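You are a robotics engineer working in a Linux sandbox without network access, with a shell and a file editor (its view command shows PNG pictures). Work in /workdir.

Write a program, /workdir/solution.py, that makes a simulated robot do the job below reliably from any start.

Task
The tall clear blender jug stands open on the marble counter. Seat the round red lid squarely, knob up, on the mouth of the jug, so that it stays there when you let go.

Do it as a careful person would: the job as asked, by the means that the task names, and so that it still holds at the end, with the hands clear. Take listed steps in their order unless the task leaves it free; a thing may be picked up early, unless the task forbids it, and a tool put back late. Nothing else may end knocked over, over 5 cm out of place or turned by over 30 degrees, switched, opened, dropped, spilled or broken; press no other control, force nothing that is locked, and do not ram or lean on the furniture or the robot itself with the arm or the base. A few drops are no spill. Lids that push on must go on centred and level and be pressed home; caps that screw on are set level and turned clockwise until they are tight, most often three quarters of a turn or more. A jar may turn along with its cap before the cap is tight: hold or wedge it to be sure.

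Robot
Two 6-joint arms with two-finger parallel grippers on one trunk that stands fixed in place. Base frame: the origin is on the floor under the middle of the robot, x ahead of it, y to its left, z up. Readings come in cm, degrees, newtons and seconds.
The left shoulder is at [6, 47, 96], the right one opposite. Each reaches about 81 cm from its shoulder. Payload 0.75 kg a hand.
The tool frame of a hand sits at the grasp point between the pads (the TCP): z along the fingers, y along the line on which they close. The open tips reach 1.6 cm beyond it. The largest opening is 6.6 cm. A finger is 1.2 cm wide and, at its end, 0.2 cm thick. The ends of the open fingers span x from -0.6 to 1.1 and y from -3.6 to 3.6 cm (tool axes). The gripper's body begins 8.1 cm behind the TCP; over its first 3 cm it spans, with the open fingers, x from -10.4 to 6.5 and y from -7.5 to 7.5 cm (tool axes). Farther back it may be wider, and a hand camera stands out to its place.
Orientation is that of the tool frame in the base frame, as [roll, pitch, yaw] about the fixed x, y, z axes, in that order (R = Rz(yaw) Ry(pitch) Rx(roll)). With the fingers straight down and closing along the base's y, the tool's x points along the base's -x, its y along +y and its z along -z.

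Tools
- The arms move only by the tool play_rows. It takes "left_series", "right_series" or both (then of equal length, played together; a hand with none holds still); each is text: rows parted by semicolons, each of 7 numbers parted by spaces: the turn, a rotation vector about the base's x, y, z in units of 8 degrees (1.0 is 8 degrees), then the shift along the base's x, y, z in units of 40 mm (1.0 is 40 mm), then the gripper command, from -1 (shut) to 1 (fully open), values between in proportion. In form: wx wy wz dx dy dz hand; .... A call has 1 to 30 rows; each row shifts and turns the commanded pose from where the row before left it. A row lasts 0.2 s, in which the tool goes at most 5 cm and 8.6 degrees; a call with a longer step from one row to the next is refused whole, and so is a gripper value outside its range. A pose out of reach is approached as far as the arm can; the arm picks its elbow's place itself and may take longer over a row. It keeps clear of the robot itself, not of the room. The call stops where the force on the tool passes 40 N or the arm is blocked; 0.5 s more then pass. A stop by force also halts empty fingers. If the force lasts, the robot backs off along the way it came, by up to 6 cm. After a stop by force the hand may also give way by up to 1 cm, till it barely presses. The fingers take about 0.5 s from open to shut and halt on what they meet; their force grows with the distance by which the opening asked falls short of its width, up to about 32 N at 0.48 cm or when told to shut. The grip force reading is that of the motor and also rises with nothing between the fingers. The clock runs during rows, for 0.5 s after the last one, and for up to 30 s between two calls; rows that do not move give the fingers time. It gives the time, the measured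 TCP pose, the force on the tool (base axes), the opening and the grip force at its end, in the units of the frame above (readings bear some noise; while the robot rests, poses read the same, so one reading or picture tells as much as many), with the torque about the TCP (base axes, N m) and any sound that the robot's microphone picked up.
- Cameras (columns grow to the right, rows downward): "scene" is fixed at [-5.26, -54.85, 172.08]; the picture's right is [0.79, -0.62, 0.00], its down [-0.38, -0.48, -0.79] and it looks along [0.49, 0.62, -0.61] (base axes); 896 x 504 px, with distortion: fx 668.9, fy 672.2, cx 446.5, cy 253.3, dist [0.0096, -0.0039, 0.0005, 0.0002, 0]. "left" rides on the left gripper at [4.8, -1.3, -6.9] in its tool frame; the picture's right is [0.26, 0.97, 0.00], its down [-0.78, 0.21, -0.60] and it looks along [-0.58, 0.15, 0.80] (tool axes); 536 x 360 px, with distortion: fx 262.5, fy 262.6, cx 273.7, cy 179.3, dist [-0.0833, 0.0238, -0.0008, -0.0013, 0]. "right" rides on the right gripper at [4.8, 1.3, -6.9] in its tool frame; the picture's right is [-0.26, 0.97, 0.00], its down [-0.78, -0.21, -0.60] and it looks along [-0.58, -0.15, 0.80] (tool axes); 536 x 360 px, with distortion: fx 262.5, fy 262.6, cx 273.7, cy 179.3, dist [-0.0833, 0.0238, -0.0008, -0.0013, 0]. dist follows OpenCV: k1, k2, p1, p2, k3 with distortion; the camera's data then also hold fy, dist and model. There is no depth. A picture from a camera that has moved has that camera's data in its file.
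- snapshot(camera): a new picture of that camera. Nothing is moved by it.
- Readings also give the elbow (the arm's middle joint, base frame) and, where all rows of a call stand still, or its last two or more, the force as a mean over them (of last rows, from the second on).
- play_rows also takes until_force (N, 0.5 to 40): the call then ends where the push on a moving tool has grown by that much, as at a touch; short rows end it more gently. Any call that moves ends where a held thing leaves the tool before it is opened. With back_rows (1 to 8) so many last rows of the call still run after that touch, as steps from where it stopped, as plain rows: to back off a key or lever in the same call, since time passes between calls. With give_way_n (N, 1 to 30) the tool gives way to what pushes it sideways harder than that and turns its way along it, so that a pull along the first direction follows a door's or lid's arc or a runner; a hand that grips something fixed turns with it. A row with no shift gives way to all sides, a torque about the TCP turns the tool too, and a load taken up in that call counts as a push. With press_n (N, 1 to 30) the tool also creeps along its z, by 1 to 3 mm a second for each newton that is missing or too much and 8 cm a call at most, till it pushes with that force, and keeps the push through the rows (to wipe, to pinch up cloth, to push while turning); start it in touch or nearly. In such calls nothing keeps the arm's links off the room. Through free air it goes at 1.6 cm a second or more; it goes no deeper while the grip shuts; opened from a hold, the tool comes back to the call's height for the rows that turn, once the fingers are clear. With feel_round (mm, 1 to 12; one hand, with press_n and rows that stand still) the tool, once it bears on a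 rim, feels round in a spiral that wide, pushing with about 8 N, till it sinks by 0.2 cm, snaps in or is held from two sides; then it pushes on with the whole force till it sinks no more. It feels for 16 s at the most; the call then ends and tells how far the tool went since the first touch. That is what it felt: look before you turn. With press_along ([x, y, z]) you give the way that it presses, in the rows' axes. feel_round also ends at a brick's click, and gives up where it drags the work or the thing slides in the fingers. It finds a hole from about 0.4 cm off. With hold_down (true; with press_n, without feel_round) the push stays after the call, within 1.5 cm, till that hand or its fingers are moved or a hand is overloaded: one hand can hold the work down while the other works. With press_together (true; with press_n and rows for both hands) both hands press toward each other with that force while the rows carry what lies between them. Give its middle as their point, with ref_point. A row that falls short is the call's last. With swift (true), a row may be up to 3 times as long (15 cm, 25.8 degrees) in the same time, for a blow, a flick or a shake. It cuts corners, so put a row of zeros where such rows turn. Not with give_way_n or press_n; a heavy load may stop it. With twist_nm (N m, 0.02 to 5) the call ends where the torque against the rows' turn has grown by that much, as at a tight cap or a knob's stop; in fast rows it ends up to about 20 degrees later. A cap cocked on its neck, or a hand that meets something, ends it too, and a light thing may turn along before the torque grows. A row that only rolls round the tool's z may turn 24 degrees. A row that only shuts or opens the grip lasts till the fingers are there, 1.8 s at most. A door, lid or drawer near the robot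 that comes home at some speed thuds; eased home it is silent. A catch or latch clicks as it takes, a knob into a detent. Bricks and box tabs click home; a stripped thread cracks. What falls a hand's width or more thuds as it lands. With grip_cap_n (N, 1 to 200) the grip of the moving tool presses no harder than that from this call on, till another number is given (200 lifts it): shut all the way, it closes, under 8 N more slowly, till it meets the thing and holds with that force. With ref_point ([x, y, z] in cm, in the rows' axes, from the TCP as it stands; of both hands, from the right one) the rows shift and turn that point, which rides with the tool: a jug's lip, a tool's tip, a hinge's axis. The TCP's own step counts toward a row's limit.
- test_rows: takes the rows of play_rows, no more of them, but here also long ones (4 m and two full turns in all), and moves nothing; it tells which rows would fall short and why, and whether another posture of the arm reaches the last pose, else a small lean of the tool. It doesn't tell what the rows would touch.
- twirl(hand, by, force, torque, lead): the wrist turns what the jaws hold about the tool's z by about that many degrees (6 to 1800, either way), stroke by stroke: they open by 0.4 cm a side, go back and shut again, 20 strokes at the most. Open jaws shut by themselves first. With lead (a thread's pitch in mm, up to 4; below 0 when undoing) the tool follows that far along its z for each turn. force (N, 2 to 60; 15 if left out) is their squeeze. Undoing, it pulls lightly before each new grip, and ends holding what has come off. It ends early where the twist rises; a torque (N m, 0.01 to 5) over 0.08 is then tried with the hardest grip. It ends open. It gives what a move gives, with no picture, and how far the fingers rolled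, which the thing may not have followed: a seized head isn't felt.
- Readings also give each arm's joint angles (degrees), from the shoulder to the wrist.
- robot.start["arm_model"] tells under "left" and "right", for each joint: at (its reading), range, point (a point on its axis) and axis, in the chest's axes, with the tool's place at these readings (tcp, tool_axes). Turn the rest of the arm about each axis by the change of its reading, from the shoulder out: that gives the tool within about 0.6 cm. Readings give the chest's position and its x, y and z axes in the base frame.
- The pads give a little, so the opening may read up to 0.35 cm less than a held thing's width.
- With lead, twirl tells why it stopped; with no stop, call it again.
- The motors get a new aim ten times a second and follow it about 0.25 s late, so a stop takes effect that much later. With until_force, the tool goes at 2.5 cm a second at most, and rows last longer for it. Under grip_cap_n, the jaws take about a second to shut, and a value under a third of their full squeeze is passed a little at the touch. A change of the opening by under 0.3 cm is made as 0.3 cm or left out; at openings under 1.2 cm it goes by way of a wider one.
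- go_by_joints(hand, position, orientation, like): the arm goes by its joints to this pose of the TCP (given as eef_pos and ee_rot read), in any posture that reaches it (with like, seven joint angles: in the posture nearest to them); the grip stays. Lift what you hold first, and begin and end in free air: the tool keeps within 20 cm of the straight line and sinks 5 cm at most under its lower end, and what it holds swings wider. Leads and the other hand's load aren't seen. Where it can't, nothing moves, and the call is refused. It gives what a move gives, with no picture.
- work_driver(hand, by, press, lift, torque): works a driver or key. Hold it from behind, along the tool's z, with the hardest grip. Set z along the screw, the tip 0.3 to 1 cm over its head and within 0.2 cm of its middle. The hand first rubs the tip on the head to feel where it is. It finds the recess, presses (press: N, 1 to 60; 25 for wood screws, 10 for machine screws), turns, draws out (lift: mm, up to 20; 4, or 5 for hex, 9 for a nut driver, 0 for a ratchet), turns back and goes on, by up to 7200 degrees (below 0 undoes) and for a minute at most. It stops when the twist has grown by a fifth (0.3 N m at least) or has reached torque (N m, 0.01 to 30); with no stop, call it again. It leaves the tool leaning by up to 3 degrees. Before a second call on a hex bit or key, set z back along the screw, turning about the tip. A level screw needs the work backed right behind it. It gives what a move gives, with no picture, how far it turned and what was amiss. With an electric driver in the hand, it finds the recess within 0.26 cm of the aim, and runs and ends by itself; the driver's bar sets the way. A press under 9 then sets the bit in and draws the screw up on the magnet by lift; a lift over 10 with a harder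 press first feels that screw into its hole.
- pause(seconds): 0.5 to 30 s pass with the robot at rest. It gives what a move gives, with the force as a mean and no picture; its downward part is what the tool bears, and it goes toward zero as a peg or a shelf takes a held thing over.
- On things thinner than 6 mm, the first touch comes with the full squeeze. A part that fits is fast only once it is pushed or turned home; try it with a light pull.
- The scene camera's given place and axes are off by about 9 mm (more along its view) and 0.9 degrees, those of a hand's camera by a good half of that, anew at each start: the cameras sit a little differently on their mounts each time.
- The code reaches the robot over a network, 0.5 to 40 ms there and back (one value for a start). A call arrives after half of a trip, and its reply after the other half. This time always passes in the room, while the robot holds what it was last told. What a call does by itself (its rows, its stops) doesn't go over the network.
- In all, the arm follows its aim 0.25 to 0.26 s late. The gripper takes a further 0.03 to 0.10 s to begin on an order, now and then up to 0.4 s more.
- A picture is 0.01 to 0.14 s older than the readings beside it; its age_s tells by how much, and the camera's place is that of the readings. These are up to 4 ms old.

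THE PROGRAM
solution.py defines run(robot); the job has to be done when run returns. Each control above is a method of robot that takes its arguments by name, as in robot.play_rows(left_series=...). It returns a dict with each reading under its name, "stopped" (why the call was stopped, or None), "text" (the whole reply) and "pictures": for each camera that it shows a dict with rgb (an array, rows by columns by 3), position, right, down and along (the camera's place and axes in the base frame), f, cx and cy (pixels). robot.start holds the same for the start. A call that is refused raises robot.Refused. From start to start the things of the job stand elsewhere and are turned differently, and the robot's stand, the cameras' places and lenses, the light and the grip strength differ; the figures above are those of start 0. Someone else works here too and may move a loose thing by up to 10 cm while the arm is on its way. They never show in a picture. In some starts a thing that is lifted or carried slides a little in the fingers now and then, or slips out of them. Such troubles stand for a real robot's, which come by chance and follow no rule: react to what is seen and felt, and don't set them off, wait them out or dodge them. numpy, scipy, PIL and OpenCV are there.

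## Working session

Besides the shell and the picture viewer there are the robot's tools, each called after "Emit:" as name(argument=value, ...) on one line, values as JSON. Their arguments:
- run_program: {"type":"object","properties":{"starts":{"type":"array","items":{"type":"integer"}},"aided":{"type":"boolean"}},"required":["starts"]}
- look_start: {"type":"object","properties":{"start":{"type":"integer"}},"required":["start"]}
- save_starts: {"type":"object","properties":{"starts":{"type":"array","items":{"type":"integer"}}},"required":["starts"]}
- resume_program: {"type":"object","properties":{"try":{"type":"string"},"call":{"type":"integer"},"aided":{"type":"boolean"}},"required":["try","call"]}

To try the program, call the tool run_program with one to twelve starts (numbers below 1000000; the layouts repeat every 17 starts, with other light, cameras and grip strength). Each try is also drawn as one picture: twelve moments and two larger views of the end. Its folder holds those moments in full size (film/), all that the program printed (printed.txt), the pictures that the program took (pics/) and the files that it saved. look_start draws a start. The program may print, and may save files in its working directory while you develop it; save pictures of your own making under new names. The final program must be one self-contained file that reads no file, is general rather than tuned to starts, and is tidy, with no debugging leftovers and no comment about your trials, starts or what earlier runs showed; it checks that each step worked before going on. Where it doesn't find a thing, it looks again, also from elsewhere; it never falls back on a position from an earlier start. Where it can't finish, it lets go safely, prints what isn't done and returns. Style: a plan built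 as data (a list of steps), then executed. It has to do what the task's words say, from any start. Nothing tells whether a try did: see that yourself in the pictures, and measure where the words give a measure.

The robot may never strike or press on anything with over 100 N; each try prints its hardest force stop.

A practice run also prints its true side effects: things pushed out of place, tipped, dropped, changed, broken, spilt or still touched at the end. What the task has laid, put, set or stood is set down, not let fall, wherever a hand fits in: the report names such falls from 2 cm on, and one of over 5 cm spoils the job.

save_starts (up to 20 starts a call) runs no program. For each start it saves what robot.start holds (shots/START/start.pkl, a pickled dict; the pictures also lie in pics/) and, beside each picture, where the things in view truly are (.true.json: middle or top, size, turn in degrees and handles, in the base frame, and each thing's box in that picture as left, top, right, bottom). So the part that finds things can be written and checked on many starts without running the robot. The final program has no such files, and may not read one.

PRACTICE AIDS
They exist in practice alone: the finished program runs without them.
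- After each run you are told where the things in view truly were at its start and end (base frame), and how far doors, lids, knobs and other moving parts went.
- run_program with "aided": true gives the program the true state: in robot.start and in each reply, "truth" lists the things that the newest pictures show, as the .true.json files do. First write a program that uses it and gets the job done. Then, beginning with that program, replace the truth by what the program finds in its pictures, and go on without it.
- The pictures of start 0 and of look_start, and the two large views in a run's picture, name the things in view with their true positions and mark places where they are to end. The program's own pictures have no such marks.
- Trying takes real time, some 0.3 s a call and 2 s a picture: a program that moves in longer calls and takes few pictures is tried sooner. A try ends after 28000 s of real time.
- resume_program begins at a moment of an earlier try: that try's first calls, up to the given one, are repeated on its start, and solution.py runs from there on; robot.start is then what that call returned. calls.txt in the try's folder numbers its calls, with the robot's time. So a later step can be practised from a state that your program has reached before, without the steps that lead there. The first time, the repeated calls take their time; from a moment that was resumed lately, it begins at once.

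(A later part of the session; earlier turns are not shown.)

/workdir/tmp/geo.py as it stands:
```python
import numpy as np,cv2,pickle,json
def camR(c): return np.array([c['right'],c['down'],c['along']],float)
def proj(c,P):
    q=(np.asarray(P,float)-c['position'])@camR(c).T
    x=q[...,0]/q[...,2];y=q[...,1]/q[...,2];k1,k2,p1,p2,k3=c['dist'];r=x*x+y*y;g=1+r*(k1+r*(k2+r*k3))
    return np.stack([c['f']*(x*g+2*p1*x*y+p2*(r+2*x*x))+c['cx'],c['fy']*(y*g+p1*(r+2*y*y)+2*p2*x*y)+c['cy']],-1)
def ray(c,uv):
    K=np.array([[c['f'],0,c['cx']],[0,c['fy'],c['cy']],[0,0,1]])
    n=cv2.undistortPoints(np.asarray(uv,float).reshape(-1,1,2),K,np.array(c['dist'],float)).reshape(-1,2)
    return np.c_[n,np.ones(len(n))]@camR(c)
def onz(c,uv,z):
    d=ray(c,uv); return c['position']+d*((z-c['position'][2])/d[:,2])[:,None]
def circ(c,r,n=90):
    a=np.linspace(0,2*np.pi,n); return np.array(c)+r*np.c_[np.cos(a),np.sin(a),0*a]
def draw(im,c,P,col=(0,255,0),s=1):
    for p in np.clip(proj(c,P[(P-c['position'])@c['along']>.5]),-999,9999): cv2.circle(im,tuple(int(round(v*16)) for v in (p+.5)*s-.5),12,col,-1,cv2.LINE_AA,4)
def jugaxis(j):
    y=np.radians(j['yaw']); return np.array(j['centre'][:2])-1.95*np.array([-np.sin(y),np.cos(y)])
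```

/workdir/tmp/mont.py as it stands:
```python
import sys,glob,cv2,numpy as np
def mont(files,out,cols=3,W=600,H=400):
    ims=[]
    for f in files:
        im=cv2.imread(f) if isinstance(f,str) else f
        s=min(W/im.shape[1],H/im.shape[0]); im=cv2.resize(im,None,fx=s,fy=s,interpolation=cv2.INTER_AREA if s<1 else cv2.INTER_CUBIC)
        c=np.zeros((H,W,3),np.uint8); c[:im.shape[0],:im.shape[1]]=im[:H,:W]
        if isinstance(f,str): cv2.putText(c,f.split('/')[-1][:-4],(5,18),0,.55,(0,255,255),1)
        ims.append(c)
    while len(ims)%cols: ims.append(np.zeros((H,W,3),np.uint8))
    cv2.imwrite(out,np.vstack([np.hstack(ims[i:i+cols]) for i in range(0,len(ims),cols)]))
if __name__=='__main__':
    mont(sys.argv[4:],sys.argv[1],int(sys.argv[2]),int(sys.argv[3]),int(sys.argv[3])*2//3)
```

Emit:
run_program(starts=[10], aided=true)

```text
start 10: the program ran to its end; ended at 210 s after 184 calls; force stops 2, the hardest at 40 N; side effects: none; picture: runs/015_start10/film.png
truly, at the start (base frame, cm): blender lid middle [36.3, -9.2, 92.0], turned -163.0 degrees; blender jug middle [34.7, 12.0, 100.3], turned -65.0 degrees; wine bottle cap middle [35.5, -44.5, 121.1], turned -90.0 degrees; wine bottle middle [35.5, -44.5, 106.3], turned -90.0 degrees; wine cooler middle [35.5, -44.5, 99.5], turned -90.0 degrees; air fryer timer middle [49.7, -44.5, 114.0], turned to 0.0 degrees (shut 0.0, open 240.0); kitchen roll middle [35.0, -32.0, 102.7], turned -90.0 degrees; mini oven door middle [48.3, 46.2, 106.1], turned to 0.0 degrees (shut 0.0, open 80.0); air fryer heat dial middle [49.7, -34.5, 114.0], turned to 0.0 degrees (shut 0.0, open 270.0); kitchen roll stand middle [35.0, -32.0, 106.7], turned -90.0 degrees; pale green towel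 middle [35.3, 46.5, 90.7], its own corners [[26.8, 68.2, 90.7], [26.8, 24.8, 90.7], [43.8, 24.9, 90.7], [43.7, 68.1, 90.7]], 100% lying open; white tray middle [35.3, 47.5, 91.3], turned -90.0 degrees; sandwich press lid middle [60.0, 42.5, 124.1], turned to -0.0 degrees (shut 0.0, open 48.0); wooden board middle [61.5, 42.5, 116.6], turned -90.0 degrees; sandwich press middle [60.5, 42.5, 119.7], turned -90.0 degrees; air fryer basket middle [56.4, -39.5, 97.8], slid to 0.0 (shut 0.0, open 19.0)
truly, at the end (base frame, cm): blender lid middle [32.9, 11.2, 112.5], turned -103.0 degrees; blender jug middle [34.7, 12.0, 100.3], turned -65.0 degrees; kitchen roll middle [35.0, -32.0, 102.7], turned -90.0 degrees; kitchen roll stand middle [35.0, -32.0, 106.7], turned -90.0 degrees; wine bottle cap middle [35.5, -44.5, 121.1], turned -90.0 degrees; wine bottle middle [35.5, -44.5, 106.3], turned -90.0 degrees; wine cooler middle [35.5, -44.5, 99.5], turned -90.0 degrees; mini oven heat dial middle [47.2, 25.7, 111.0], turned to 0.0 degrees (shut 0.0, open 250.0); pale green towel middle [35.3, 46.5, 90.7], its own corners [[26.8, 68.2, 90.7], [26.8, 24.8, 90.7], [43.8, 24.9, 90.7], [43.7, 68.1, 90.7]], 100% lying open; mini oven mode dial middle [47.2, 25.7, 104.0], turned to 0.0 degrees (shut 0.0, open 120.0); white tray middle [35.3, 47.5, 91.3], turned -90.0 degrees; microwave start key middle [47.7, -19.8, 106.5], slid to -0.0 (shut 0.0, open 0.3); microwave stop key middle [47.7, -19.8, 102.5], slid to -0.0 (shut 0.0, open 0.3); mini oven timer middle [47.2, 25.7, 97.0], turned to 0.0 degrees (shut 0.0, open 240.0); air fryer heat dial middle [49.7, -34.5, 114.0], turned to 0.0 degrees (shut 0.0, open 270.0); microwave time dial middle [47.2, -19.8, 95.8], turned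 to 0.0 degrees (shut 0.0, open 300.0)
truly, parts that move: air fryer timer turns from 0 (shut) to 240 (open) degrees: 0 at the start, 0 to 0 on the way, 0 at the end; mini oven door turns from 0 (shut) to 80 (open) degrees: 0 at the start, 0 to 0 on the way, 0 at the end; air fryer heat dial turns from 0 (shut) to 270 (open) degrees: 0 at the start, 0 to 0 on the way, 0 at the end; sandwich press lid turns from 0 (shut) to 48 (open) degrees: -0 at the start, -0 to -0 on the way, -0 at the end; air fryer basket slides from 0 (shut) to 190 (open) mm: 0 at the start, 0 to 0 on the way, 0 at the end; mini oven timer turns from 0 (shut) to 240 (open) degrees: 0 at the start, 0 to 0 on the way, 0 at the end; microwave start key slides from 0 (shut) to 3 (open) mm: -0 at the start, -0 to -0 on the way, -0 at the end; microwave stop key slides from 0 (shut) to 3 (open) mm: -0 at the start, -0 to -0 on the way, -0 at the end
Could not pick up the lid: the lid has moved.
Could not watch the jug's mouth: the left arm stopped in row 1 (left hand): the force on the tool passed its limit at 40 N (the readings are from after the stop); the commanded pose is now the measured one.
The lid is pressed home on the jug.
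```

```bash
cd /workdir && ls runs/015_start10 && cat runs/015_start10/trace.txt | cut -c1-230
```

```text
calls.txt
film
film.png
log.pkl
pics
printed.txt
solution.py
trace.txt
    #1 1.6 r by [-14.03   5.01   0.16] at [16.36, -41.87, 116.17] p0.0 F [7.2, 2.5, 8.4] J [104, 0, 117] op 6.6   
    #2 3.7 r by [ -1.36  19.87 -10.17] at [14.46, -22.75, 105.79] p4.8 F [-2.5, -10.9, -6.6] J [111, -4, 87] op 6.6   
  snap 0 #3 calibrate right lid [36.3 -9.2 92. ] 0 jug [32.93 11.18] 0
    #4 6.0 r by [-3.46 -5.25  6.21] at [11.02, -27.11, 111.99] p24.6 F [1.2, 9.8, 8.2] J [115, -19, 89] op 6.6   
right offset [-0.072  0.323 -0.442]
    #5 7.6 l by [-14.    -5.03   0.2 ] at [16.37, 41.88, 116.15] p0.0 F [7.4, -3.0, 10.3] J [104, 0, 117] op 6.6   
    #6 9.8 l by [ -1.37 -19.88 -10.15] at [14.5, 22.68, 105.86] p4.7 F [-2.1, 10.4, -6.2] J [111, -4, 87] op 6.6   
  snap 1 #7 calibrate left lid [36.3 -9.2 92. ] 0 jug [32.93 11.18] 0
    #8 12.1 l by [-3.5   5.32  6.14] at [11.06, 27.19, 112.03] p24.8 F [1.4, -9.2, 7.2] J [115, -19, 89] op 6.6   
left offset [ 0.52   0.186 -0.955]
JUGSCORE 0.54 [ 34.73   8.58 108.28   0.     0.  ]
SURVEY [36.2 -9.4 90. ] [ 32.8  11.3 110.5]
STEP take right 4 40
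    #9 17.4 r by [ 9.26 16.74 -9.88] at [20.0, -11.19, 101.83] p40.1 F [-0.9, -14.3, -3.4] J [106, -42, 73] op 6.6   
  snap 2 #10 take right lid [36.3 -9.2 92. ] 0 jug [32.93 11.18] 0
    #11 18.6 r by [ 3.55  0.62 -0.47] at [23.54, -10.51, 101.36] p40.1 F [-3.5, -15.0, -2.8] J [105, -42, 69] op 6.6   
  snap 3 #12 take right lid [36.3 -9.2 92. ] 0 jug [32.93 11.18] 0
    #13 20.6 r by [ 7.93  0.44 -4.27] at [31.43, -10.06, 97.09] p40.0 F [-5.4, -11.8, 0.1] J [104, -44, 56] op 6.6   
  snap 4 #14 take right lid [37.9 -2.3 92. ] 0 jug [32.93 11.18] 0
SETBACK in take the lid has moved
STEP clear_hands
STEP let_go right
    #15 21.9 r by [0. 0. 0.] at [31.51, -10.05, 97.12] p40.0 F [-4.9, -11.6, 0.0] J [104, -44, 56] op 6.6   
    #16 23.0 r by [0. 0. 4.] at [31.69, -9.76, 99.41] p39.4 F [0.0, -0.1, -9.8] J [100, -42, 61] op 6.6   
    #17 23.8 r by [-0.11 -0.17  1.03] at [31.65, -9.89, 100.45] p39.4 F [0.2, -0.8, -9.2] J [99, -41, 62] op 6.6   
    #18 25.7 r by [-8.99 -0.43  0.  ] at [22.72, -9.98, 101.13] p40.1 F [3.3, 18.5, 0.0] J [104, -42, 70] op 6.6   
    #19 26.4 r by [0.   0.   2.87] at [22.79, -10.24, 103.58] p40.3 F [1.1, -0.6, -9.4] J [101, -41, 74] op 6.6   
    #20 28.6 r by [-11.79 -17.76   8.42] at [11.12, -27.77, 113.15] p24.8 F [2.5, 3.5, -6.8] J [114, -19, 91] op 6.6   
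    #21 29.3 l by [0.   0.66 0.01] at [11.04, 27.77, 112.14] p25.3 F [1.5, -10.0, 8.4] J [116, -20, 90] op 6.6   
  snap 5 #22 survey scene lid [37.9 -2.3 92. ] 0 jug [32.93 11.18] 0
JUGSCORE 0.44 [ 34.36   9.29 108.84   0.     0.  ]
    #23 35.0 r by [ 5.02 17.89 14.79] at [15.76, -10.07, 128.09] p28.8 F [-0.7, -16.6, -19.3] J [23, -33, 124] op 6.6   
  snap 6 #24 survey right lid [37.9 -2.3 92. ] 0 jug [32.93 11.18] 0
    #25 37.4 r by [ -4.76 -17.93 -16.09] at [11.37, -27.77, 112.44] p24.3 F [-0.2, 6.9, 9.1] J [114, -20, 91] op 6.6   
JUGSCORE 0.48 [ 6.1910e+01 -1.1480e+01  1.0984e+02  2.1000e-01  1.0000e-02]
SURVEY [37.7 -2.4 90. ] [ 61.9 -11.5 110.5]
STEP take right 4 40
    #26 44.3 r by [ 10.41  24.21 -10.44] at [21.29, -4.08, 101.56] p40.0 F [-1.5, -17.5, -4.5] J [90, -41, 74] op 6.6   
  snap 7 #27 take right lid [37.9 -2.3 92. ] 0 jug [32.93 11.18] 0
    #28 45.6 r by [ 3.95  0.1  -0.28] at [25.26, -4.07, 101.26] p40.0 F [-3.2, -16.9, -3.2] J [89, -41, 71] op 6.6   
  snap 8 #29 take right lid [37.9 -2.3 92. ] 0 jug [32.93 11.18] 0
    #30 47.4 r by [ 7.83  0.81 -4.11] at [33.01, -3.32, 97.08] p39.8 F [-6.5, -17.0, -0.9] J [86, -42, 61] op 6.6   
  snap 9 #31 take right lid [37.9 -2.3 92. ] 0 jug [32.93 11.18] 0
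    #32 48.8 r by [ 4.87  0.53 -2.13] at [37.93, -2.81, 94.96] p40.1 F [-9.2, -16.9, -0.7] J [82, -42, 56] op 6.6   
  snap 10 #33 take right lid [37.9 -2.3 92. ] 0 jug [32.93 11.18] 0
    #34 49.6 r by [-0.1   0.03 -0.68] at [38.01, -2.54, 94.62] p40.1 F [-1.7, -1.1, 4.7] J [82, -42, 56] op 6.6   
    #35 50.4 r by [-0.14 -0.14 -0.38] at [37.97, -2.62, 94.35] p40.2 F [2.5, 5.3, 6.7] J [83, -42, 55] op 6.6   
    #36 51.1 r by [-0.11 -0.09 -0.22] at [37.9, -2.72, 94.03] p40.3 F [2.7, 8.3, 6.3] J [83, -43, 55] op 6.6   
    #37 51.9 r by [-0.07 -0.03 -0.03] at [37.9, -2.72, 94.02] p40.4 F [2.7, 7.5, 8.1] J [83, -43, 55] op 6.6   
    #38 52.6 r by [-0.07 -0.03 -0.02] at [37.88, -2.72, 93.99] p40.7 F [4.8, 11.4, 8.8] J [84, -43, 54] op 6.6   
  snap 11 #39 take right lid [37.9 -2.3 92. ] 0 jug [32.93 11.18] 0
    #40 54.0 r by [0. 0. 0.] at [37.88, -2.72, 94.01] p40.8 F [4.0, 9.2, 9.1] J [84, -43, 54] op 4.65   
  snap 12 #41 check_hold right lid [37.9 -2.4 92. ] 0 jug [32.93 11.18] 0
HOLD op 4.65 miss [-0.17 -0.09 -0.16] axis [-40.6   0.2]
    #42 55.5 r by [0.  0.  3.5] at [37.65, -2.94, 94.9] p39.0 F [0.3, -1.7, -9.0] J [81, -41, 58] op 4.65   
    #43 56.4 r by [0.14 0.13 1.57] at [37.75, -2.69, 96.23] p38.9 F [-0.2, -1.5, -8.8] J [79, -40, 60] op 4.65   
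    #44 57.1 r by [ 0.08 -0.02  0.77] at [37.76, -2.63, 96.93] p38.9 F [-1.0, -0.7, -10.4] J [78, -39, 61] op 4.65   
  snap 13 #45 check_hold right lid [37.7 -2.4 94.9] 2 jug [32.93 11.18] 0
HOLD op 4.65 miss [-0.16 -0.1  -0.16] axis [-40.    0.1]
STEP set_on_deck right
    #46 59.2 r by [-12.98  -0.73   0.  ] at [25.05, -3.09, 98.13] p39.7 F [4.3, 20.1, -2.6] J [90, -42, 68] op 4.65   
  snap 14 #47 check_hold right lid [25.  -2.8 96. ] 1 jug [32.93 11.18] 0
HOLD op 4.65 miss [-0.2 -0.1 -0.2] axis [-39.7   0.1]
    #48 62.6 r by [-16.29   0.93  -1.16] at [9.02, -2.28, 97.47] p39.0 F [-2.0, 16.9, -1.5] J [113, -36, 36] op 4.65   
  snap 15 #49 check_hold right lid [ 8.8 -2.  95.3] 2 jug [32.93 11.18] 0
HOLD op 4.65 miss [-0.17 -0.24 -0.17] axis [-40.9  -0.8]
    #50 63.9 r by [-0.25  0.21 -5.86] at [8.7, -2.21, 93.2] p40.3 F [0.2, 3.1, 6.1] J [118, -47, 29] op 4.65   
  snap 16 #51 check_hold right lid [ 8.4 -1.9 91. ] 0 jug [32.93 11.18] 0
HOLD op 4.65 miss [-0.2  -0.17 -0.24] axis [-40.7  -0.3]
    #52 66.2 r by [0. 0. 0.] at [8.65, -2.18, 90.87] p40.4 F [-0.9, 2.8, 5.9] J [120, -54, 26] op 4.65 6  
    #53 68.3 r by [0. 0. 0.] at [8.64, -2.19, 88.47] p40.5 F [-1.0, 3.0, 5.9] J [122, -63, 24] op 4.65 6  
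    #54 70.4 r by [0. 0. 0.] at [8.64, -2.05, 87.5] p41.2 F [-0.8, -2.0, 8.8] J [122, -69, 23] op 4.65 6  
    #55 72.6 r by [0. 0. 0.] at [8.64, -2.05, 87.49] p41.2 F [-0.1, -2.0, 8.4] J [122, -69, 23] op 4.65 6  
STEP let_go right
    #56 74.8 r by [0. 0. 0.] at [8.49, -2.0, 87.59] p41.3 F [-0.7, -0.1, 0.6] J [122, -69, 23] op 6.6   
    #57 75.9 r by [0. 0. 4.] at [8.5, -2.82, 89.04] p38.4 F [0.8, -1.2, -11.0] J [121, -54, 25] op 6.6   
    #58 76.8 r by [-0.01  0.49  1.53] at [8.44, -2.28, 90.5] p38.3 F [-1.4, -0.7, -10.1] J [119, -49, 27] op 6.6   
    #59 77.6 r by [0.03 0.17 0.65] at [8.5, -2.02, 91.14] p38.3 F [-0.9, -1.3, -10.5] J [118, -47, 28] op 6.6   
    #60 79.5 r by [-4.35 -7.88  0.  ] at [4.27, -9.28, 92.24] p39.3 F [-2.6, 15.5, -3.4] J [131, -53, 33] op 6.6   
  snap 17 #61 set_on_deck right lid [ 8.3 -2.  85.3] 0 jug [32.93 11.18] 0
    #62 81.8 r by [ 5.73 -4.72 19.76] at [9.89, -13.91, 111.6] p38.9 F [-1.4, 2.0, -9.7] J [112, -23, 61] op 6.6   
    #63 83.3 r by [  1.11 -14.09   0.4 ] at [11.13, -27.8, 113.34] p26.6 F [1.6, 8.2, 8.4] J [114, -21, 91] op 6.6   
STEP watch_jug left
    #64 86.8 l by [ 34.18 -24.66   4.8 ] at [44.69, 3.64, 116.37] p40.7 F [-26.3, 25.2, -16.3] J [48, 0, 68] op 6.57   
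  snap 18 #65 find_rim left lid [ 8.3 -1.9 85.3] 0 jug [32.93 11.18] 0
JUGSCORE 0.80 [ 6.3670e+01 -1.7200e+01  1.1219e+02  1.7000e-01 -8.0000e-02]
RIM [ 57.06  -8.62 114.5 ] [ 7.4 -3. ]
    #66 91.0 l by [-0.59 -0.66  1.53] at [44.56, 2.79, 117.2] p41.6 F [6.4, -7.4, 6.7] J [44, -1, 70] op 6.6  STOP stopped in row 1 (left hand): the force on the tool passed its limit at 40 N (the readings are from after the stop)
SETBACK in watch_jug the left arm stopped in row 1 (left hand): the force on the tool passed its limit at 40 N (the readings are from after the stop); the commanded pose is now the measured one
STEP clear_hands
    #67 91.8 r by [-0.09  0.   -1.21] at [11.08, -28.02, 112.32] p25.2 F [-2.3, 2.8, 8.3] J [116, -20, 90] op 6.6   
STEP let_go left
    #68 92.9 l by [0. 0. 0.] at [44.57, 2.81, 117.16] p41.5 F [4.6, -6.3, 6.6] J [44, -1, 70] op 6.6   
    #69 94.2 l by [0. 0. 4.] at [44.44, 3.01, 121.29] p41.4 F [-9.6, 9.7, -8.1] J [15, -1, 88] op 6.6   
    #70 96.1 l by [-6.06  6.66  0.  ] at [38.97, 9.19, 120.4] p40.3 F [14.5, -14.9, 14.5] J [63, -1, 70] op 6.6   
    #71 96.8 l by [0. 0. 0.] at [38.94, 9.22, 120.35] p40.2 F [14.2, -15.4, 13.8] J [63, -1, 70] op 6.6   
    #72 99.8 l by [-27.94  18.78  -8.35] at [10.32, 28.23, 113.8] p27.1 F [-0.8, -8.5, 8.3] J [113, -24, 94] op 6.6   
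  snap 19 #73 survey scene lid [ 8.3 -2.  85.3] 0 jug [32.93 11.18] 0
JUGSCORE 0.47 [ 34.58   8.94 108.54   0.     0.  ]
SURVEY [ 8.8 -2.1 83.3] [ 32.9  11.4 110.5]
STEP watch_jug right
    #74 105.1 r by [13.68 25.77  6.09] at [24.64, -2.37, 117.42] p41.0 F [-7.7, -14.2, -10.6] J [77, -1, 61] op 6.6   
  snap 20 #75 find_rim right lid [ 8.3 -2.  85.3] 0 jug [32.93 11.18] 0
JUGSCORE 0.56 [ 3.3380e+01  1.1300e+01  1.1008e+02  1.0000e-02 -2.0000e-02]
RIM [ 33.17  11.39 110.12] [ 0.5 -0.4]
STEP take left -62 44
    #76 110.3 l by [ -8.99 -16.37 -18.43] at [1.41, 12.21, 95.59] p44.1 F [-0.1, -1.9, 6.1] J [134, -56, 42] op 6.6   
  snap 21 #77 take left lid [ 8.3 -2.  85.3] 0 jug [32.93 11.18] 0
    #78 111.6 l by [-1.09 -3.14 -0.54] at [0.4, 9.44, 94.43] p43.6 F [8.1, 10.4, -1.3] J [127, -57, 45] op 6.6   
  snap 22 #79 take left lid [ 8.3 -2.  85.3] 0 jug [32.93 11.18] 0
    #80 113.7 l by [ 2.97 -7.95 -3.89] at [3.19, 1.62, 90.49] p43.3 F [2.8, 12.8, 2.2] J [117, -62, 37] op 6.6   
  snap 23 #81 take left lid [ 8.3 -2.  85.3] 0 jug [32.93 11.18] 0
    #82 114.5 l by [ 1.12  0.2  -0.11] at [4.15, 1.34, 90.26] p43.7 F [-3.2, -5.5, 0.9] J [117, -64, 35] op 6.6   
    #83 115.2 l by [0.1  0.29 0.07] at [4.34, 1.65, 89.93] p43.2 F [-4.5, -10.5, -1.6] J [118, -64, 35] op 6.6   
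    #84 116.0 l by [-0.02  0.1   0.27] at [4.36, 1.77, 89.86] p42.9 F [-4.4, -13.0, -4.8] J [118, -63, 35] op 6.6   
    #85 116.7 l by [-0.03  0.03  0.31] at [4.35, 1.88, 89.78] p42.5 F [-2.3, -11.9, -7.5] J [118, -63, 35] op 6.6   
    #86 117.5 l by [-0.02 -0.04  0.36] at [4.41, 2.03, 89.98] p42.3 F [-0.8, -6.6, -9.0] J [118, -62, 35] op 6.6   
    #87 118.2 l by [-0.06 -0.13  0.24] at [4.41, 2.09, 90.0] p42.0 F [0.1, 0.4, -10.7] J [118, -61, 35] op 6.6   
  snap 24 #88 take left lid [ 8.3 -2.  85.3] 0 jug [32.93 11.18] 0
    #89 119.8 l by [ 2.21 -4.48 -1.65] at [6.45, -2.43, 89.95] p43.6 F [0.8, 12.7, 3.4] J [110, -61, 32] op 6.6   
    #90 120.5 l by [ 0.1   0.02 -0.96] at [6.5, -2.78, 89.33] p44.1 F [-1.1, 1.3, 5.0] J [110, -64, 31] op 6.6   
    #91 121.2 l by [ 0.07  0.24 -0.59] at [6.54, -2.69, 88.93] p44.3 F [-1.8, -4.3, 6.1] J [111, -65, 30] op 6.6   
    #92 122.0 l by [ 0.05  0.18 -0.35] at [6.62, -2.52, 88.55] p44.4 F [-1.4, -3.3, 6.6] J [111, -67, 30] op 6.6   
    #93 122.7 l by [ 0.    0.08 -0.12] at [6.64, -2.43, 88.45] p44.4 F [-1.3, -2.9, 5.9] J [112, -67, 30] op 6.6   
  snap 25 #94 take left lid [ 8.3 -2.  85.3] 0 jug [32.93 11.18] 0
    #95 123.6 l by [ 0.42  0.43 -0.23] at [6.92, -2.16, 88.22] p44.0 F [-0.3, -2.0, 4.6] J [112, -67, 30] op 6.6   
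    #96 124.3 l by [ 0.19  0.21 -0.06] at [7.23, -1.78, 87.88] p43.9 F [-2.1, -5.1, 4.6] J [113, -68, 30] op 6.6   
    #97 125.1 l by [ 0.   -0.02  0.14] at [7.25, -1.75, 87.85] p43.9 F [-1.6, -3.4, 1.2] J [113, -69, 30] op 6.6   
    #98 125.8 l by [-0.01 -0.04  0.16] at [7.23, -1.67, 87.74] p43.5 F [0.3, 3.9, 0.3] J [113, -68, 30] op 6.6   
    #99 126.5 l by [ 0.   -0.09  0.23] at [7.21, -1.59, 87.66] p43.2 F [1.5, 7.4, -1.7] J [113, -67, 30] op 6.6   
    #100 127.3 l by [ 0.02 -0.14  0.27] at [7.22, -1.57, 87.67] p42.9 F [1.8, 9.5, -2.0] J [113, -66, 30] op 6.6   
  snap 26 #101 take left lid [ 8.3 -2.  85.3] 0 jug [32.93 11.18] 0
    #102 128.1 l by [-0.06 -0.18  0.3 ] at [7.23, -1.62, 87.74] p42.9 F [0.0, 6.7, -3.3] J [112, -66, 31] op 6.6   
    #103 128.9 l by [-0.06 -0.13  0.22] at [7.17, -1.76, 87.87] p42.8 F [2.4, 6.6, -4.7] J [112, -65, 31] op 6.6   
    #104 129.6 l by [-0.02 -0.04  0.14] at [7.17, -1.86, 88.0] p42.7 F [1.9, 6.4, -4.6] J [112, -65, 31] op 6.6   
  snap 27 #105 take left lid [ 8.3 -2.  85.3] 0 jug [32.93 11.18] 0
    #106 130.4 l by [-0.01  0.05 -0.57] at [7.14, -2.01, 88.12] p43.2 F [-1.2, 0.9, 0.0] J [112, -65, 30] op 6.6   
    #107 131.2 l by [ 0.01  0.13 -0.56] at [7.1, -2.25, 88.3] p44.1 F [-2.0, -2.9, 4.8] J [112, -67, 30] op 6.6   
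    #108 131.9 l by [ 0.03  0.27 -0.67] at [7.1, -2.06, 87.83] p44.4 F [-1.1, -3.3, 5.6] J [113, -69, 29] op 6.6   
    #109 132.7 l by [ 0.03  0.16 -0.38] at [7.16, -1.88, 87.48] p44.4 F [-1.9, -3.6, 5.9] J [113, -71, 29] op 6.6   
    #110 133.4 l by [-0.01  0.05 -0.17] at [7.18, -1.83, 87.34] p44.4 F [-1.8, -3.7, 6.7] J [113, -71, 29] op 6.6   
    #111 134.2 l by [-0.02  0.02 -0.09] at [7.21, -1.81, 87.2] p44.4 F [-2.6, -1.6, 6.0] J [113, -72, 29] op 6.6   
  snap 28 #112 take left lid [ 8.3 -2.  85.3] 0 jug [32.93 11.18] 0
    #113 135.6 l by [0. 0. 0.] at [7.25, -1.81, 87.15] p44.4 F [-1.5, -3.0, 6.5] J [114, -72, 29] op 4.65   
  snap 29 #114 check_hold left lid [ 8.5 -1.9 85.3] 0 jug [32.93 11.18] 0
HOLD op 4.65 miss [-0.15  0.12 -0.22] axis [-43.6  -0.8]
    #115 137.0 l by [0.  0.  3.5] at [7.3, -1.1, 88.29] p41.8 F [0.3, 1.1, -10.7] J [113, -63, 31] op 4.65   
    #116 137.8 l by [-0.03 -0.43  1.42] at [7.24, -1.54, 89.65] p41.8 F [0.6, 1.5, -10.3] J [111, -59, 32] op 4.65   
    #117 138.5 l by [ 0.01 -0.16  0.6 ] at [7.19, -1.74, 90.21] p41.8 F [-0.5, 0.7, -10.8] J [110, -57, 33] op 4.65   
  snap 30 #118 check_hold left lid [ 8.3 -1.6 88.2] 2 jug [32.93 11.18] 0
HOLD op 4.65 miss [-0.23  0.07 -0.25] axis [-41.5  -0.8]
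STEP bring_to_jug left
    #119 142.3 l by [ 3.21 10.77 29.63] at [10.18, 7.6, 120.51] p42.2 F [-0.9, -0.7, -9.6] J [85, -27, 73] op 4.65   
  snap 31 #120 check_hold left lid [ 11.    7.9 118.3] 2 jug [32.93 11.18] 0
HOLD op 4.65 miss [-0.14  0.11 -0.17] axis [-41.7  -1.3]
    #121 145.1 l by [13.21 15.77  1.25] at [23.9, 23.57, 122.85] p42.9 F [3.9, -7.8, 5.3] J [97, 1, 72] op 4.65   
  snap 32 #122 check_hold left lid [ 24.3  23.6 120.4] 2 jug [32.93 11.18] 0
HOLD op 4.65 miss [-0.21  0.12 -0.25] axis [-41.4  -1.2]
STEP come_over_jug left right
  snap 33 #123 find_rim right lid [ 24.4  23.6 120.4] 2 jug [32.93 11.18] 0
JUGSCORE 0.60 [ 3.3400e+01  1.1260e+01  1.0998e+02 -0.0000e+00 -2.0000e-02]
RIM [ 33.46  11.27 110.04] [ 1.7 -1. ]
    #124 150.1 l by [ 6.59 -8.97 -1.5 ] at [30.08, 15.26, 121.31] p43.0 F [-6.4, 9.9, -11.1] J [87, 1, 64] op 4.65   
  snap 34 #125 check_hold left lid [ 30.5  15.3 118.9] 2 jug [32.93 11.18] 0
HOLD op 4.65 miss [-0.15  0.12 -0.26] axis [-41.7  -1.1]
  snap 35 #126 lid_over_rim right lid [ 30.6  15.3 118.9] 2 jug [32.93 11.18] 0
OVER [-2.75  3.94  6.54] true [-2.33  4.12  6.4 ] turn [ 1.2 -0.9 -0.1] kept [65.    0.77]
    #127 152.1 l by [ 2.26 -4.21 -3.41] at [32.41, 11.1, 118.01] p42.8 F [-4.6, 8.9, -4.8] J [86, -1, 58] op 4.65   
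  snap 36 #128 lid_over_rim right lid [ 32.9  11.2 115.7] 1 jug [32.93 11.18] 0
OVER [-0.43 -0.06  3.33] true [-0.03  0.02  3.2 ] turn [ 0.3 -0.2 -0. ] kept [45.    0.77]
STEP seat left right
  snap 37 #129 lid_over_rim right lid [ 33.   11.1 115.7] 1 jug [32.93 11.18] 0
OVER [-0.35 -0.19  3.37] true [ 0.07 -0.08  3.2 ] turn [ 0.5  0.1 -0. ] kept [45.    0.77]
    #130 154.0 l by [ 0.24  0.5  -2.  ] at [32.76, 11.15, 116.05] p42.2 F [4.2, -6.6, 7.9] J [90, -1, 55] op 4.65   
    #131 154.7 l by [-0.07  0.27 -0.02] at [32.73, 11.22, 115.57] p41.8 F [5.8, -9.3, 9.2] J [91, -1, 55] op 4.65   
    #132 155.5 l by [-0.05  0.23  0.27] at [32.79, 11.28, 115.52] p41.6 F [6.2, -11.4, 5.0] J [91, -1, 55] op 4.65   
    #133 156.2 l by [-0.09  0.19  0.3 ] at [32.81, 11.53, 115.38] p41.0 F [3.2, -7.5, -2.1] J [91, -1, 55] op 4.65   
    #134 157.0 l by [-0.1   0.04  0.38] at [32.75, 11.65, 115.36] p40.5 F [0.5, -1.2, -9.3] J [91, -1, 56] op 4.65   
    #135 157.7 l by [-0.06 -0.03  0.39] at [32.69, 11.7, 115.83] p40.6 F [0.9, 0.3, -10.3] J [90, -1, 57] op 4.65   
  snap 38 #136 lid_over_rim right lid [ 33.2  11.9 113.5] 3 jug [32.93 11.18] 0
OVER [-0.12  0.66  1.07] true [0.27 0.72 1.  ] turn [-1.8 -0.9  0. ] kept [42.    0.74]
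    #137 158.9 l by [-0.03 -0.08  0.13] at [32.66, 11.5, 116.5] p42.8 F [9.0, -12.9, 9.4] J [90, 0, 55] op 4.65   
    #138 159.7 l by [-0.01  0.05 -0.29] at [32.62, 11.51, 116.23] p42.8 F [8.9, -13.4, 9.3] J [91, 0, 54] op 4.65   
    #139 160.4 l by [ 0.02  0.04 -0.12] at [32.64, 11.52, 116.08] p42.9 F [8.6, -14.4, 9.3] J [91, 0, 54] op 4.65   
  snap 39 #140 lid_over_rim right lid [ 33.2  11.6 113.7] 1 jug [32.93 11.18] 0
OVER [-0.13  0.28  1.36] true [0.27 0.42 1.2 ] turn [ 0.4 -0.3 -0. ] kept [44.    0.74]
    #141 161.7 l by [ 0.02  0.03 -0.2 ] at [32.65, 11.56, 115.93] p42.9 F [9.2, -13.8, 9.2] J [92, 0, 54] op 4.65   
    #142 162.4 l by [ 0.01 -0.   -0.2 ] at [32.64, 11.58, 115.7] p42.9 F [9.6, -13.8, 8.5] J [92, 0, 53] op 4.65   
    #143 163.2 l by [ 0.02 -0.01 -0.2 ] at [32.65, 11.56, 115.53] p42.9 F [8.4, -12.9, 9.8] J [93, 0, 53] op 4.65   
    #144 163.9 l by [ 0.01 -0.   -0.2 ] at [32.63, 11.61, 115.32] p42.9 F [11.0, -14.1, 7.5] J [93, 0, 52] op 4.65   
    #145 164.7 l by [ 0.03 -0.04 -0.2 ] at [32.7, 11.63, 115.27] p43.0 F [7.8, -12.6, 7.4] J [93, 0, 52] op 4.65   
    #146 165.4 l by [-0.02 -0.05 -0.2 ] at [32.71, 11.62, 115.0] p43.0 F [8.8, -13.0, 8.8] J [94, 0, 52] op 4.65   
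  snap 40 #147 lid_over_rim right lid [ 33.2  11.7 112.6] 1 jug [32.93 11.18] 0
OVER [-0.03  0.36  0.3 ] true [0.27 0.52 0.1 ] turn [ 0.5 -0.2 -0. ] kept [31.    0.77]
STEP press_home left
    #148 167.9 l by [0. 0. 0.] at [32.65, 11.7, 114.87] p44.8 F [8.0, -12.6, 13.2] J [96, 0, 49] op 4.65 5  
    #149 169.8 l by [0. 0. 0.] at [32.6, 11.8, 114.85] p46.7 F [7.4, -12.5, 20.6] J [98, 0, 46] op 4.65 12  
    #150 171.8 l by [0. 0. 0.] at [32.57, 11.84, 114.82] p48.6 F [9.9, -10.3, 28.7] J [100, 0, 43] op 4.65 18  
    #151 173.7 l by [0. 0. 0.] at [32.53, 11.85, 114.83] p49.9 F [7.2, -10.8, 36.1] J [102, 0, 41] op 4.65 23  
    #152 174.9 l by [0. 0. 0.] at [32.5, 11.85, 114.84] p50.4 F [-1.8, 1.9, -4.0] J [102, 0, 40] op 4.65 27 STOP stopped in row 4 (left hand): the force on the tool passed its limit at 40 N (the readings are from after the stop); 
  snap 41 #153 press_home right lid [ 33.2  11.7 112.5] 0 jug [32.93 11.18] 0
    #154 177.9 l by [0. 0. 0.] at [32.55, 11.8, 114.83] p50.7 F [2.2, -4.5, 7.8] J [102, 0, 40] op 4.65 1  
  snap 42 #155 lid_over_rim right lid [ 33.3  11.7 112.5] 0 jug [32.93 11.18] 0
OVER [0.03 0.28 0.17] true [0.37 0.52 0.  ] turn [ 1.2  0.5 -0. ] kept [30.    0.79]
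    #156 179.3 l by [0.  0.  1.5] at [32.4, 11.97, 115.54] p49.9 F [-5.6, 8.5, -10.1] J [100, 0, 42] op 4.65   
    #157 180.1 l by [ 0.09 -0.1   0.47] at [32.45, 11.93, 116.34] p50.2 F [-6.8, 10.4, -11.0] J [99, 0, 43] op 4.65   
  snap 43 #158 lid_over_rim right lid [ 33.1  11.8 114.1] 0 jug [32.93 11.18] 0
OVER [-0.15  0.44  1.66] true [0.17 0.62 1.6 ] turn [ 1.2  0.5 -0. ] kept [45.    0.75]
    #159 181.4 l by [-0.09 -0.5  -0.27] at [32.44, 11.53, 116.08] p49.3 F [-7.0, 11.8, -11.4] J [98, 0, 44] op 4.65   
    #160 182.1 l by [-0.07 -0.19 -0.07] at [32.42, 11.35, 116.0] p49.2 F [-6.3, 11.8, -11.1] J [98, -1, 44] op 4.65   
    #161 182.8 l by [-0.06 -0.08 -0.02] at [32.35, 11.29, 116.03] p49.2 F [-5.8, 11.0, -8.7] J [98, -1, 44] op 4.65   
  snap 44 #162 lid_over_rim right lid [ 33.   11.2 113.7] 1 jug [32.93 11.18] 0
OVER [-0.26 -0.11  1.38] true [0.07 0.02 1.2 ] turn [ 0.2 -0.1 -0. ] kept [43.    0.69]
    #163 184.2 l by [-0.05 -0.02 -0.2 ] at [32.32, 11.17, 116.1] p49.4 F [-1.1, 4.3, 1.6] J [98, -1, 44] op 4.65   
    #164 184.9 l by [-0.03  0.07 -0.2 ] at [32.32, 11.13, 116.02] p49.6 F [3.0, -2.1, 6.9] J [98, -1, 44] op 4.65   
    #165 185.7 l by [-0.03  0.1  -0.2 ] at [32.3, 11.15, 115.65] p49.4 F [2.4, -3.9, 7.1] J [99, -1, 43] op 4.65   
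    #166 186.4 l by [-0.01  0.08 -0.2 ] at [32.29, 11.17, 115.49] p49.3 F [1.6, -3.7, 6.3] J [99, -1, 43] op 4.65   
    #167 187.1 l by [-0.01  0.07 -0.2 ] at [32.27, 11.19, 115.1] p49.0 F [3.7, -5.3, 7.9] J [99, -1, 43] op 4.65   
    #168 187.9 l by [ 0.01  0.05 -0.17] at [32.34, 11.15, 115.01] p49.4 F [4.9, -8.5, 10.7] J [100, -1, 42] op 4.65   
    #169 188.6 l by [-0.04  0.08 -0.08] at [32.34, 11.16, 115.01] p49.5 F [4.7, -9.4, 13.3] J [100, -1, 42] op 4.65   
    #170 189.4 l by [-0.04  0.07 -0.08] at [32.27, 11.21, 114.98] p49.5 F [6.3, -9.7, 12.3] J [100, -1, 42] op 4.65   
  snap 45 #171 lid_over_rim right lid [ 33.   11.1 112.7] 0 jug [32.93 11.18] 0
OVER [-0.27 -0.27  0.32] true [ 0.07 -0.08  0.2 ] turn [ 1.1  0.4 -0. ] kept [29.    0.73]
STEP press_home left
    #172 191.8 l by [0. 0. 0.] at [32.24, 11.29, 114.97] p50.0 F [5.6, -9.2, 13.1] J [101, -1, 41] op 4.65 5  
    #173 193.7 l by [0. 0. 0.] at [32.22, 11.33, 114.95] p51.8 F [4.0, -8.4, 20.8] J [103, -1, 38] op 4.65 12  
    #174 195.7 l by [0. 0. 0.] at [32.19, 11.38, 114.92] p53.5 F [5.4, -9.3, 27.5] J [104, -1, 35] op 4.65 18  
    #175 197.6 l by [0. 0. 0.] at [32.13, 11.44, 114.78] p54.8 F [5.0, -8.4, 34.2] J [106, -1, 33] op 4.65 23  HEARD snap
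  snap 46 #176 press_home right lid [ 32.9  11.2 112.5] 0 jug [32.93 11.18] 0
    #177 200.6 l by [0. 0. 0.] at [31.98, 11.68, 114.87] p52.7 F [-4.7, 5.4, 4.2] J [104, -1, 37] op 4.65 1  
STEP let_go left
    #178 202.0 l by [0. 0. 0.] at [32.06, 11.71, 114.77] p52.3 F [-4.2, 6.8, 6.4] J [104, -2, 37] op 6.6   
    #179 203.1 l by [0. 0. 4.] at [32.06, 11.72, 116.67] p49.5 F [-8.7, 9.6, -10.1] J [98, -2, 45] op 6.6   
    #180 203.8 l by [ 0.   -0.01  1.26] at [32.08, 11.68, 117.91] p49.4 F [-8.3, 9.4, -11.3] J [95, -2, 47] op 6.6   
    #181 205.8 l by [-5.52  7.11  0.  ] at [27.0, 18.26, 117.89] p49.1 F [9.3, -8.3, 7.6] J [107, -2, 51] op 6.6   
STEP confirm right
  snap 47 #182 confirm right lid [ 32.9  11.2 112.5] 0 jug [32.93 11.18] 0
    #183 207.8 l by [-16.     9.74  -5.89] at [10.67, 28.14, 112.6] p25.6 F [1.0, -8.9, 8.1] J [115, -21, 92] op 6.6   
    #184 210.4 r by [-13.81 -25.91  -5.49] at [11.03, -27.78, 112.77] p25.8 F [1.4, 9.9, 8.0] J [115, -21, 91] op 6.6   
```

View /workdir/runs/015_start10/film.png

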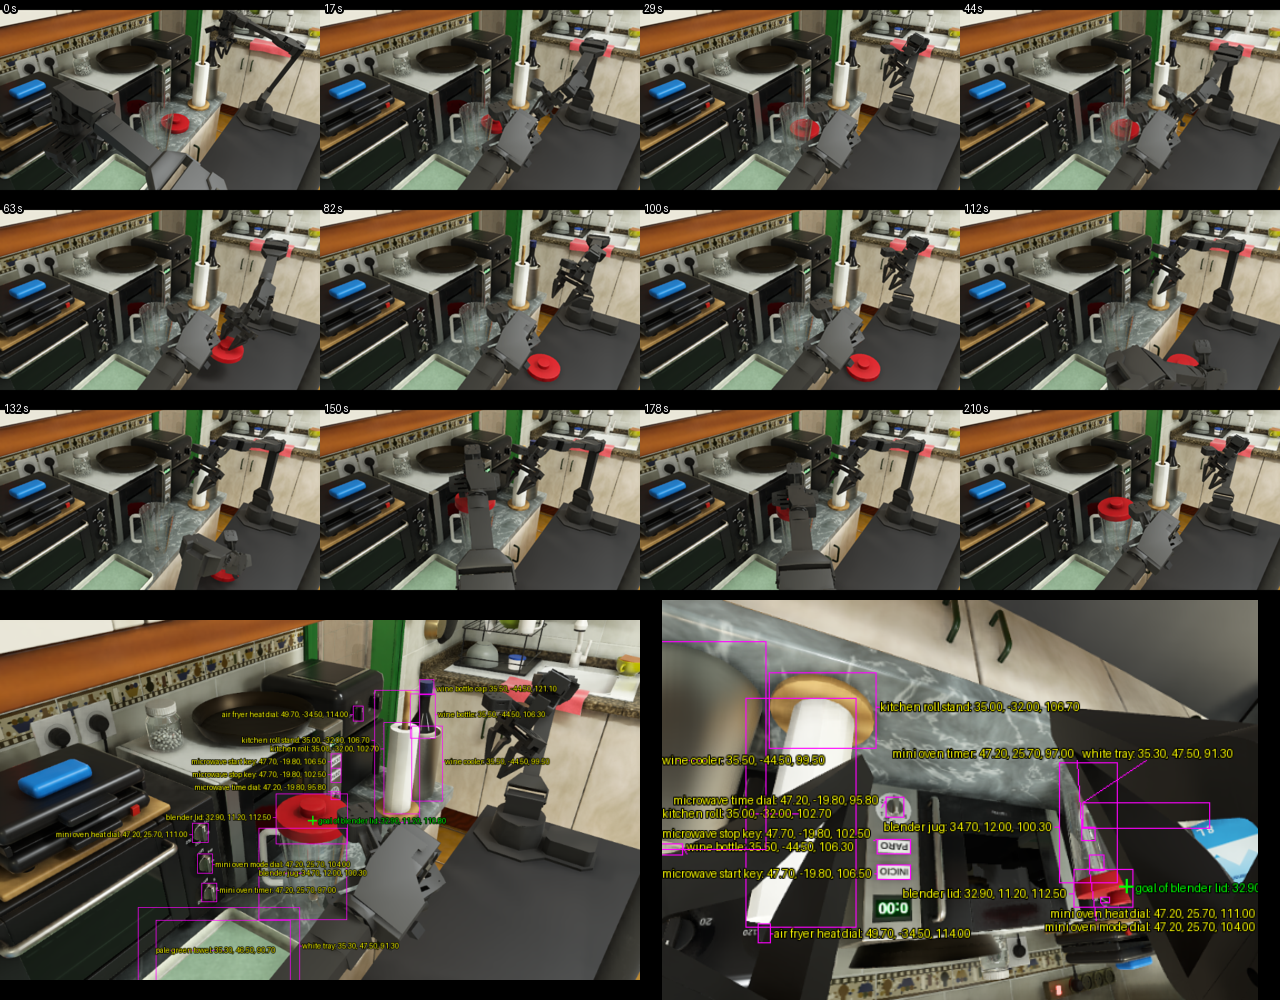

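```bash
cd /workdir && cat tmp/jt.py tmp/show.py tmp/j6.py && python3 tmp/show.py 2 800 015_start10:5,6,18,19
```

```text
import sys,pickle,time,glob
sys.path.insert(0,'tmp')
from geo import jugaxis
from mont import mont
exec(''.join(open(f'src/{n}.py').read() for n in ('a_head','b_geom','c_fingers','d_lid','e_jug','f_arm')))
FAINT=1.5
def offsets(run):
    o={}
    for l in open(f'runs/{run}/trace.txt'):
        w=l.replace('[',' ').replace(']',' ').split()
        if len(w)>4 and w[1]=='offset': o[w[0]]=np.array([float(x) for x in w[2:5]])
    return o
def views(run,tags=None):
    o=offsets(run)
    for i,e in enumerate(pickle.load(open(f'runs/{run}/log.pkl','rb'))):
        if tags and e['tag'] not in tags: continue
        v=View(e['pic']); c=e['cam']
        if c!='scene':
            r=e['read']; A=Rotation.from_euler('xyz',r[c+'_ee_rot'],degrees=True).as_matrix()
            v.origin=v.origin+A@o.get(c,np.zeros(3)); mask_fingers(v,np.array(r[c+'_eef_pos']),A,r[c+'_opening'])
        v.i,v.e,v.run,v.cam,v.tag=i,e,run,c,e['tag']
        t=e['truth']; v.jug=np.r_[jugaxis(t['blender jug']),110.5,0,0] if 'blender jug' in t else None
        v.lid=np.r_[np.array(t['blender lid']['centre'])-[0,0,2],0,0] if 'blender lid' in t else None
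        yield v
def dots(im,px,col,k=1):
    for p in px.reshape(-1,2): cv2.circle(im,(int((p[0]+.5)*k*16-8),int((p[1]+.5)*k*16-8)),16,col,-1,cv2.LINE_AA,4)
def crop(v,pose,poses=(),size=400,gamma=.7,n=(40,10)):
    px=jug_outline(v,pose,*n)[0]; lo=np.maximum(px.min(0),0); hi=np.minimum(px.max(0),v.size); m=(lo+hi)/2; h=max(hi-lo)/2+12; k=size/(2*h)
    M=np.array([[k,0,-(m[0]-h)*k+.5*k-.5],[0,k,-(m[1]-h)*k+.5*k-.5]])
    im=cv2.warpAffine((255*(v.rgb[:,:,::-1]/255)**gamma).astype(np.uint8),M,(size,size),flags=cv2.INTER_CUBIC)
    for p,c in zip([pose,*poses],((0,255,0),(0,0,255),(255,0,0))):
        dots(im,jug_outline(v,p,*n)[0]-(m-h),c,k)
    return im
def grid(ims,cols):
    ims=list(ims)+[np.zeros_like(ims[0])]*(-len(ims)%cols)
    cv2.imwrite('tmp/m.png',np.vstack([np.hstack(ims[i:i+cols]) for i in range(0,len(ims),cols)]))
import json
def start_views(cam,rng=range(60)):
    for s in rng:
        st=pickle.load(open(f'shots/{s}/start.pkl','rb')); v=View(st['pictures'][cam])
        T=json.load(open(sorted(glob.glob(f'shots/{s%17 if False else s}/pics/*scene*.true.json'))[0])); T=T if isinstance(T,list) else T['things']
        T={t['name']:t for t in T}
        v.jug=np.r_[jugaxis(T['blender jug']),110.5,0,0] if 'blender jug' in T else None
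        v.run,v.i,v.cam=s,0,cam
        if cam!='scene':
            A=Rotation.from_euler('xyz',st[cam+'_ee_rot'],degrees=True).as_matrix(); mask_fingers(v,np.array(st[cam+'_eef_pos']),A,6.6)
        yield v
def refine(v,soft,P,sds,w,score,n=(48,12),rng=np.random.default_rng(0)):
    for sd in sds:
        Q=P[:,None]+rng.normal(size=(len(P),30,5))*sd*np.array(w); Q[:,0]=P
        m=score(jug_scores(v,soft,Q,*n),Q); P=Q[np.arange(len(P)),m.argmax(1)]; best=m.max(1)
    return P,best
def strengths(view,N=16,sn=1.0,st=4.0):
    shade = view.rgb.mean(2)
    y, x = np.mgrid[-10:11, -10:11]
    maps = []
    for angle in np.arange(N) * np.pi / N:
        across, along = (x * np.cos(angle) + y * np.sin(angle))/sn, y * np.cos(angle) - x * np.sin(angle)
        bell = np.exp(-across ** 2 / 2 - along ** 2 / (2*st*st))
        bell /= bell.sum()
        ridge = (1 - across ** 2) * bell
        maps.append(np.hypot(cv2.filter2D(shade, -1, np.float32(across * bell)), cv2.filter2D(shade, -1, np.float32(ridge - ridge.sum() * bell))))
    return np.array(maps)
def evidence(R,faint=.5,p=4,win=5,span=3):
    N=len(R)
    near=np.array([cv2.dilate(r,np.ones((win,win),np.uint8)) for r in R])
    top=np.max([np.roll(near,k,0) for k in range(-span,span+1)],0)
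    return (R/(top+1e-6))**p*R**2/(R**2+faint**2)
def point_ev(view,maps,poses,n):
    pixels, normals, parts = jug_outline(view, poses, *n); N=len(maps)
    direction = np.round(np.arctan2(normals[..., 1], normals[..., 0]) * N / np.pi).astype(int) % N
    u, v = np.moveaxis(np.clip(np.round(pixels), 0, view.size - 1).astype(int), -1, 0)
    return maps[direction, v, u]*view.shows(pixels), parts
END,LINE_RADIUS,EDGE_RADIUS,LMAX=.21,6.5,6.6,0
import sys,pickle,cv2,numpy as np
sys.path.insert(0,'tmp')
from mont import mont
from geo import *
def load(run): return pickle.load(open(f'runs/{run}/log.pkl','rb'))
def im(e,over=True):
    c=e['pic']; i=c['rgb'][:,:,::-1].copy()
    if over:
        t=e['truth']
        if 'blender lid' in t:
            l=np.array(t['blender lid']['centre']); draw(i,c,circ(l+[0,0,.2],6.9)); draw(i,c,circ(l+[0,0,2],2.3,40))
        if 'blender jug' in t: draw(i,c,circ([*jugaxis(t['blender jug']),110.5],6.6,50),(255,255,0))
    cv2.putText(i,e['tag'],(5,15),0,.5,(0,255,255),1)
    return i
if __name__=='__main__':
    ims=[]
    for a in sys.argv[3:]:
        run,idx=a.split(':'); L=load(run)
        ims+=[im(L[int(k)]) for k in idx.split(',')]
    mont(ims,'tmp/m.png',int(sys.argv[1]),int(sys.argv[2]),int(sys.argv[2])*360//536)
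exec(open('tmp/jt.py').read())
ims=[]
for run in sys.argv[1:]:
    for v in views(run,('jug','pre','find_rim')):
        t=time.time(); p0,s=search_jug(v,v.jug,np.array([4,4,3.5,.11,.11]),40000); p=fit_rim(v,p0)
        found,w,res=v.debug
        print(run,v.i,(p0-v.jug)[:3].round(2),(p-v.jug)[:3].round(2),np.degrees(p[3:]).round(1),'%.2f %.1f'%(s,time.time()-t),[round(float(np.median(np.abs(res[a:b][w[a:b]>.3]))),2) for a,b in ((0,60),(60,120),(120,144),(144,168))])
        px=jug_outline(v,p,40,10)[0]; lo=px.min(0); hi=px.max(0); m=(lo+hi)/2; h=max(hi-lo)/2+8; size=480; k=size/(2*h)
        M=np.array([[k,0,-(m[0]-h)*k+.5*k-.5],[0,k,-(m[1]-h)*k+.5*k-.5]])
        im=cv2.warpAffine((255*(v.rgb[:,:,::-1]/255)**.7).astype(np.uint8),M,(size,size),flags=cv2.INTER_CUBIC)
        dots(im,found[(w>.3)&(abs(res)<.6)]-(m-h),(0,255,0),k); dots(im,found[(w>.3)&(res>=.6)]-(m-h),(0,0,255),k); dots(im,found[(w>.3)&(res<=-.6)]-(m-h),(255,120,0),k)
        ims.append(im)
grid(ims[1::2][:8] if len(ims)>8 else ims,4)
```

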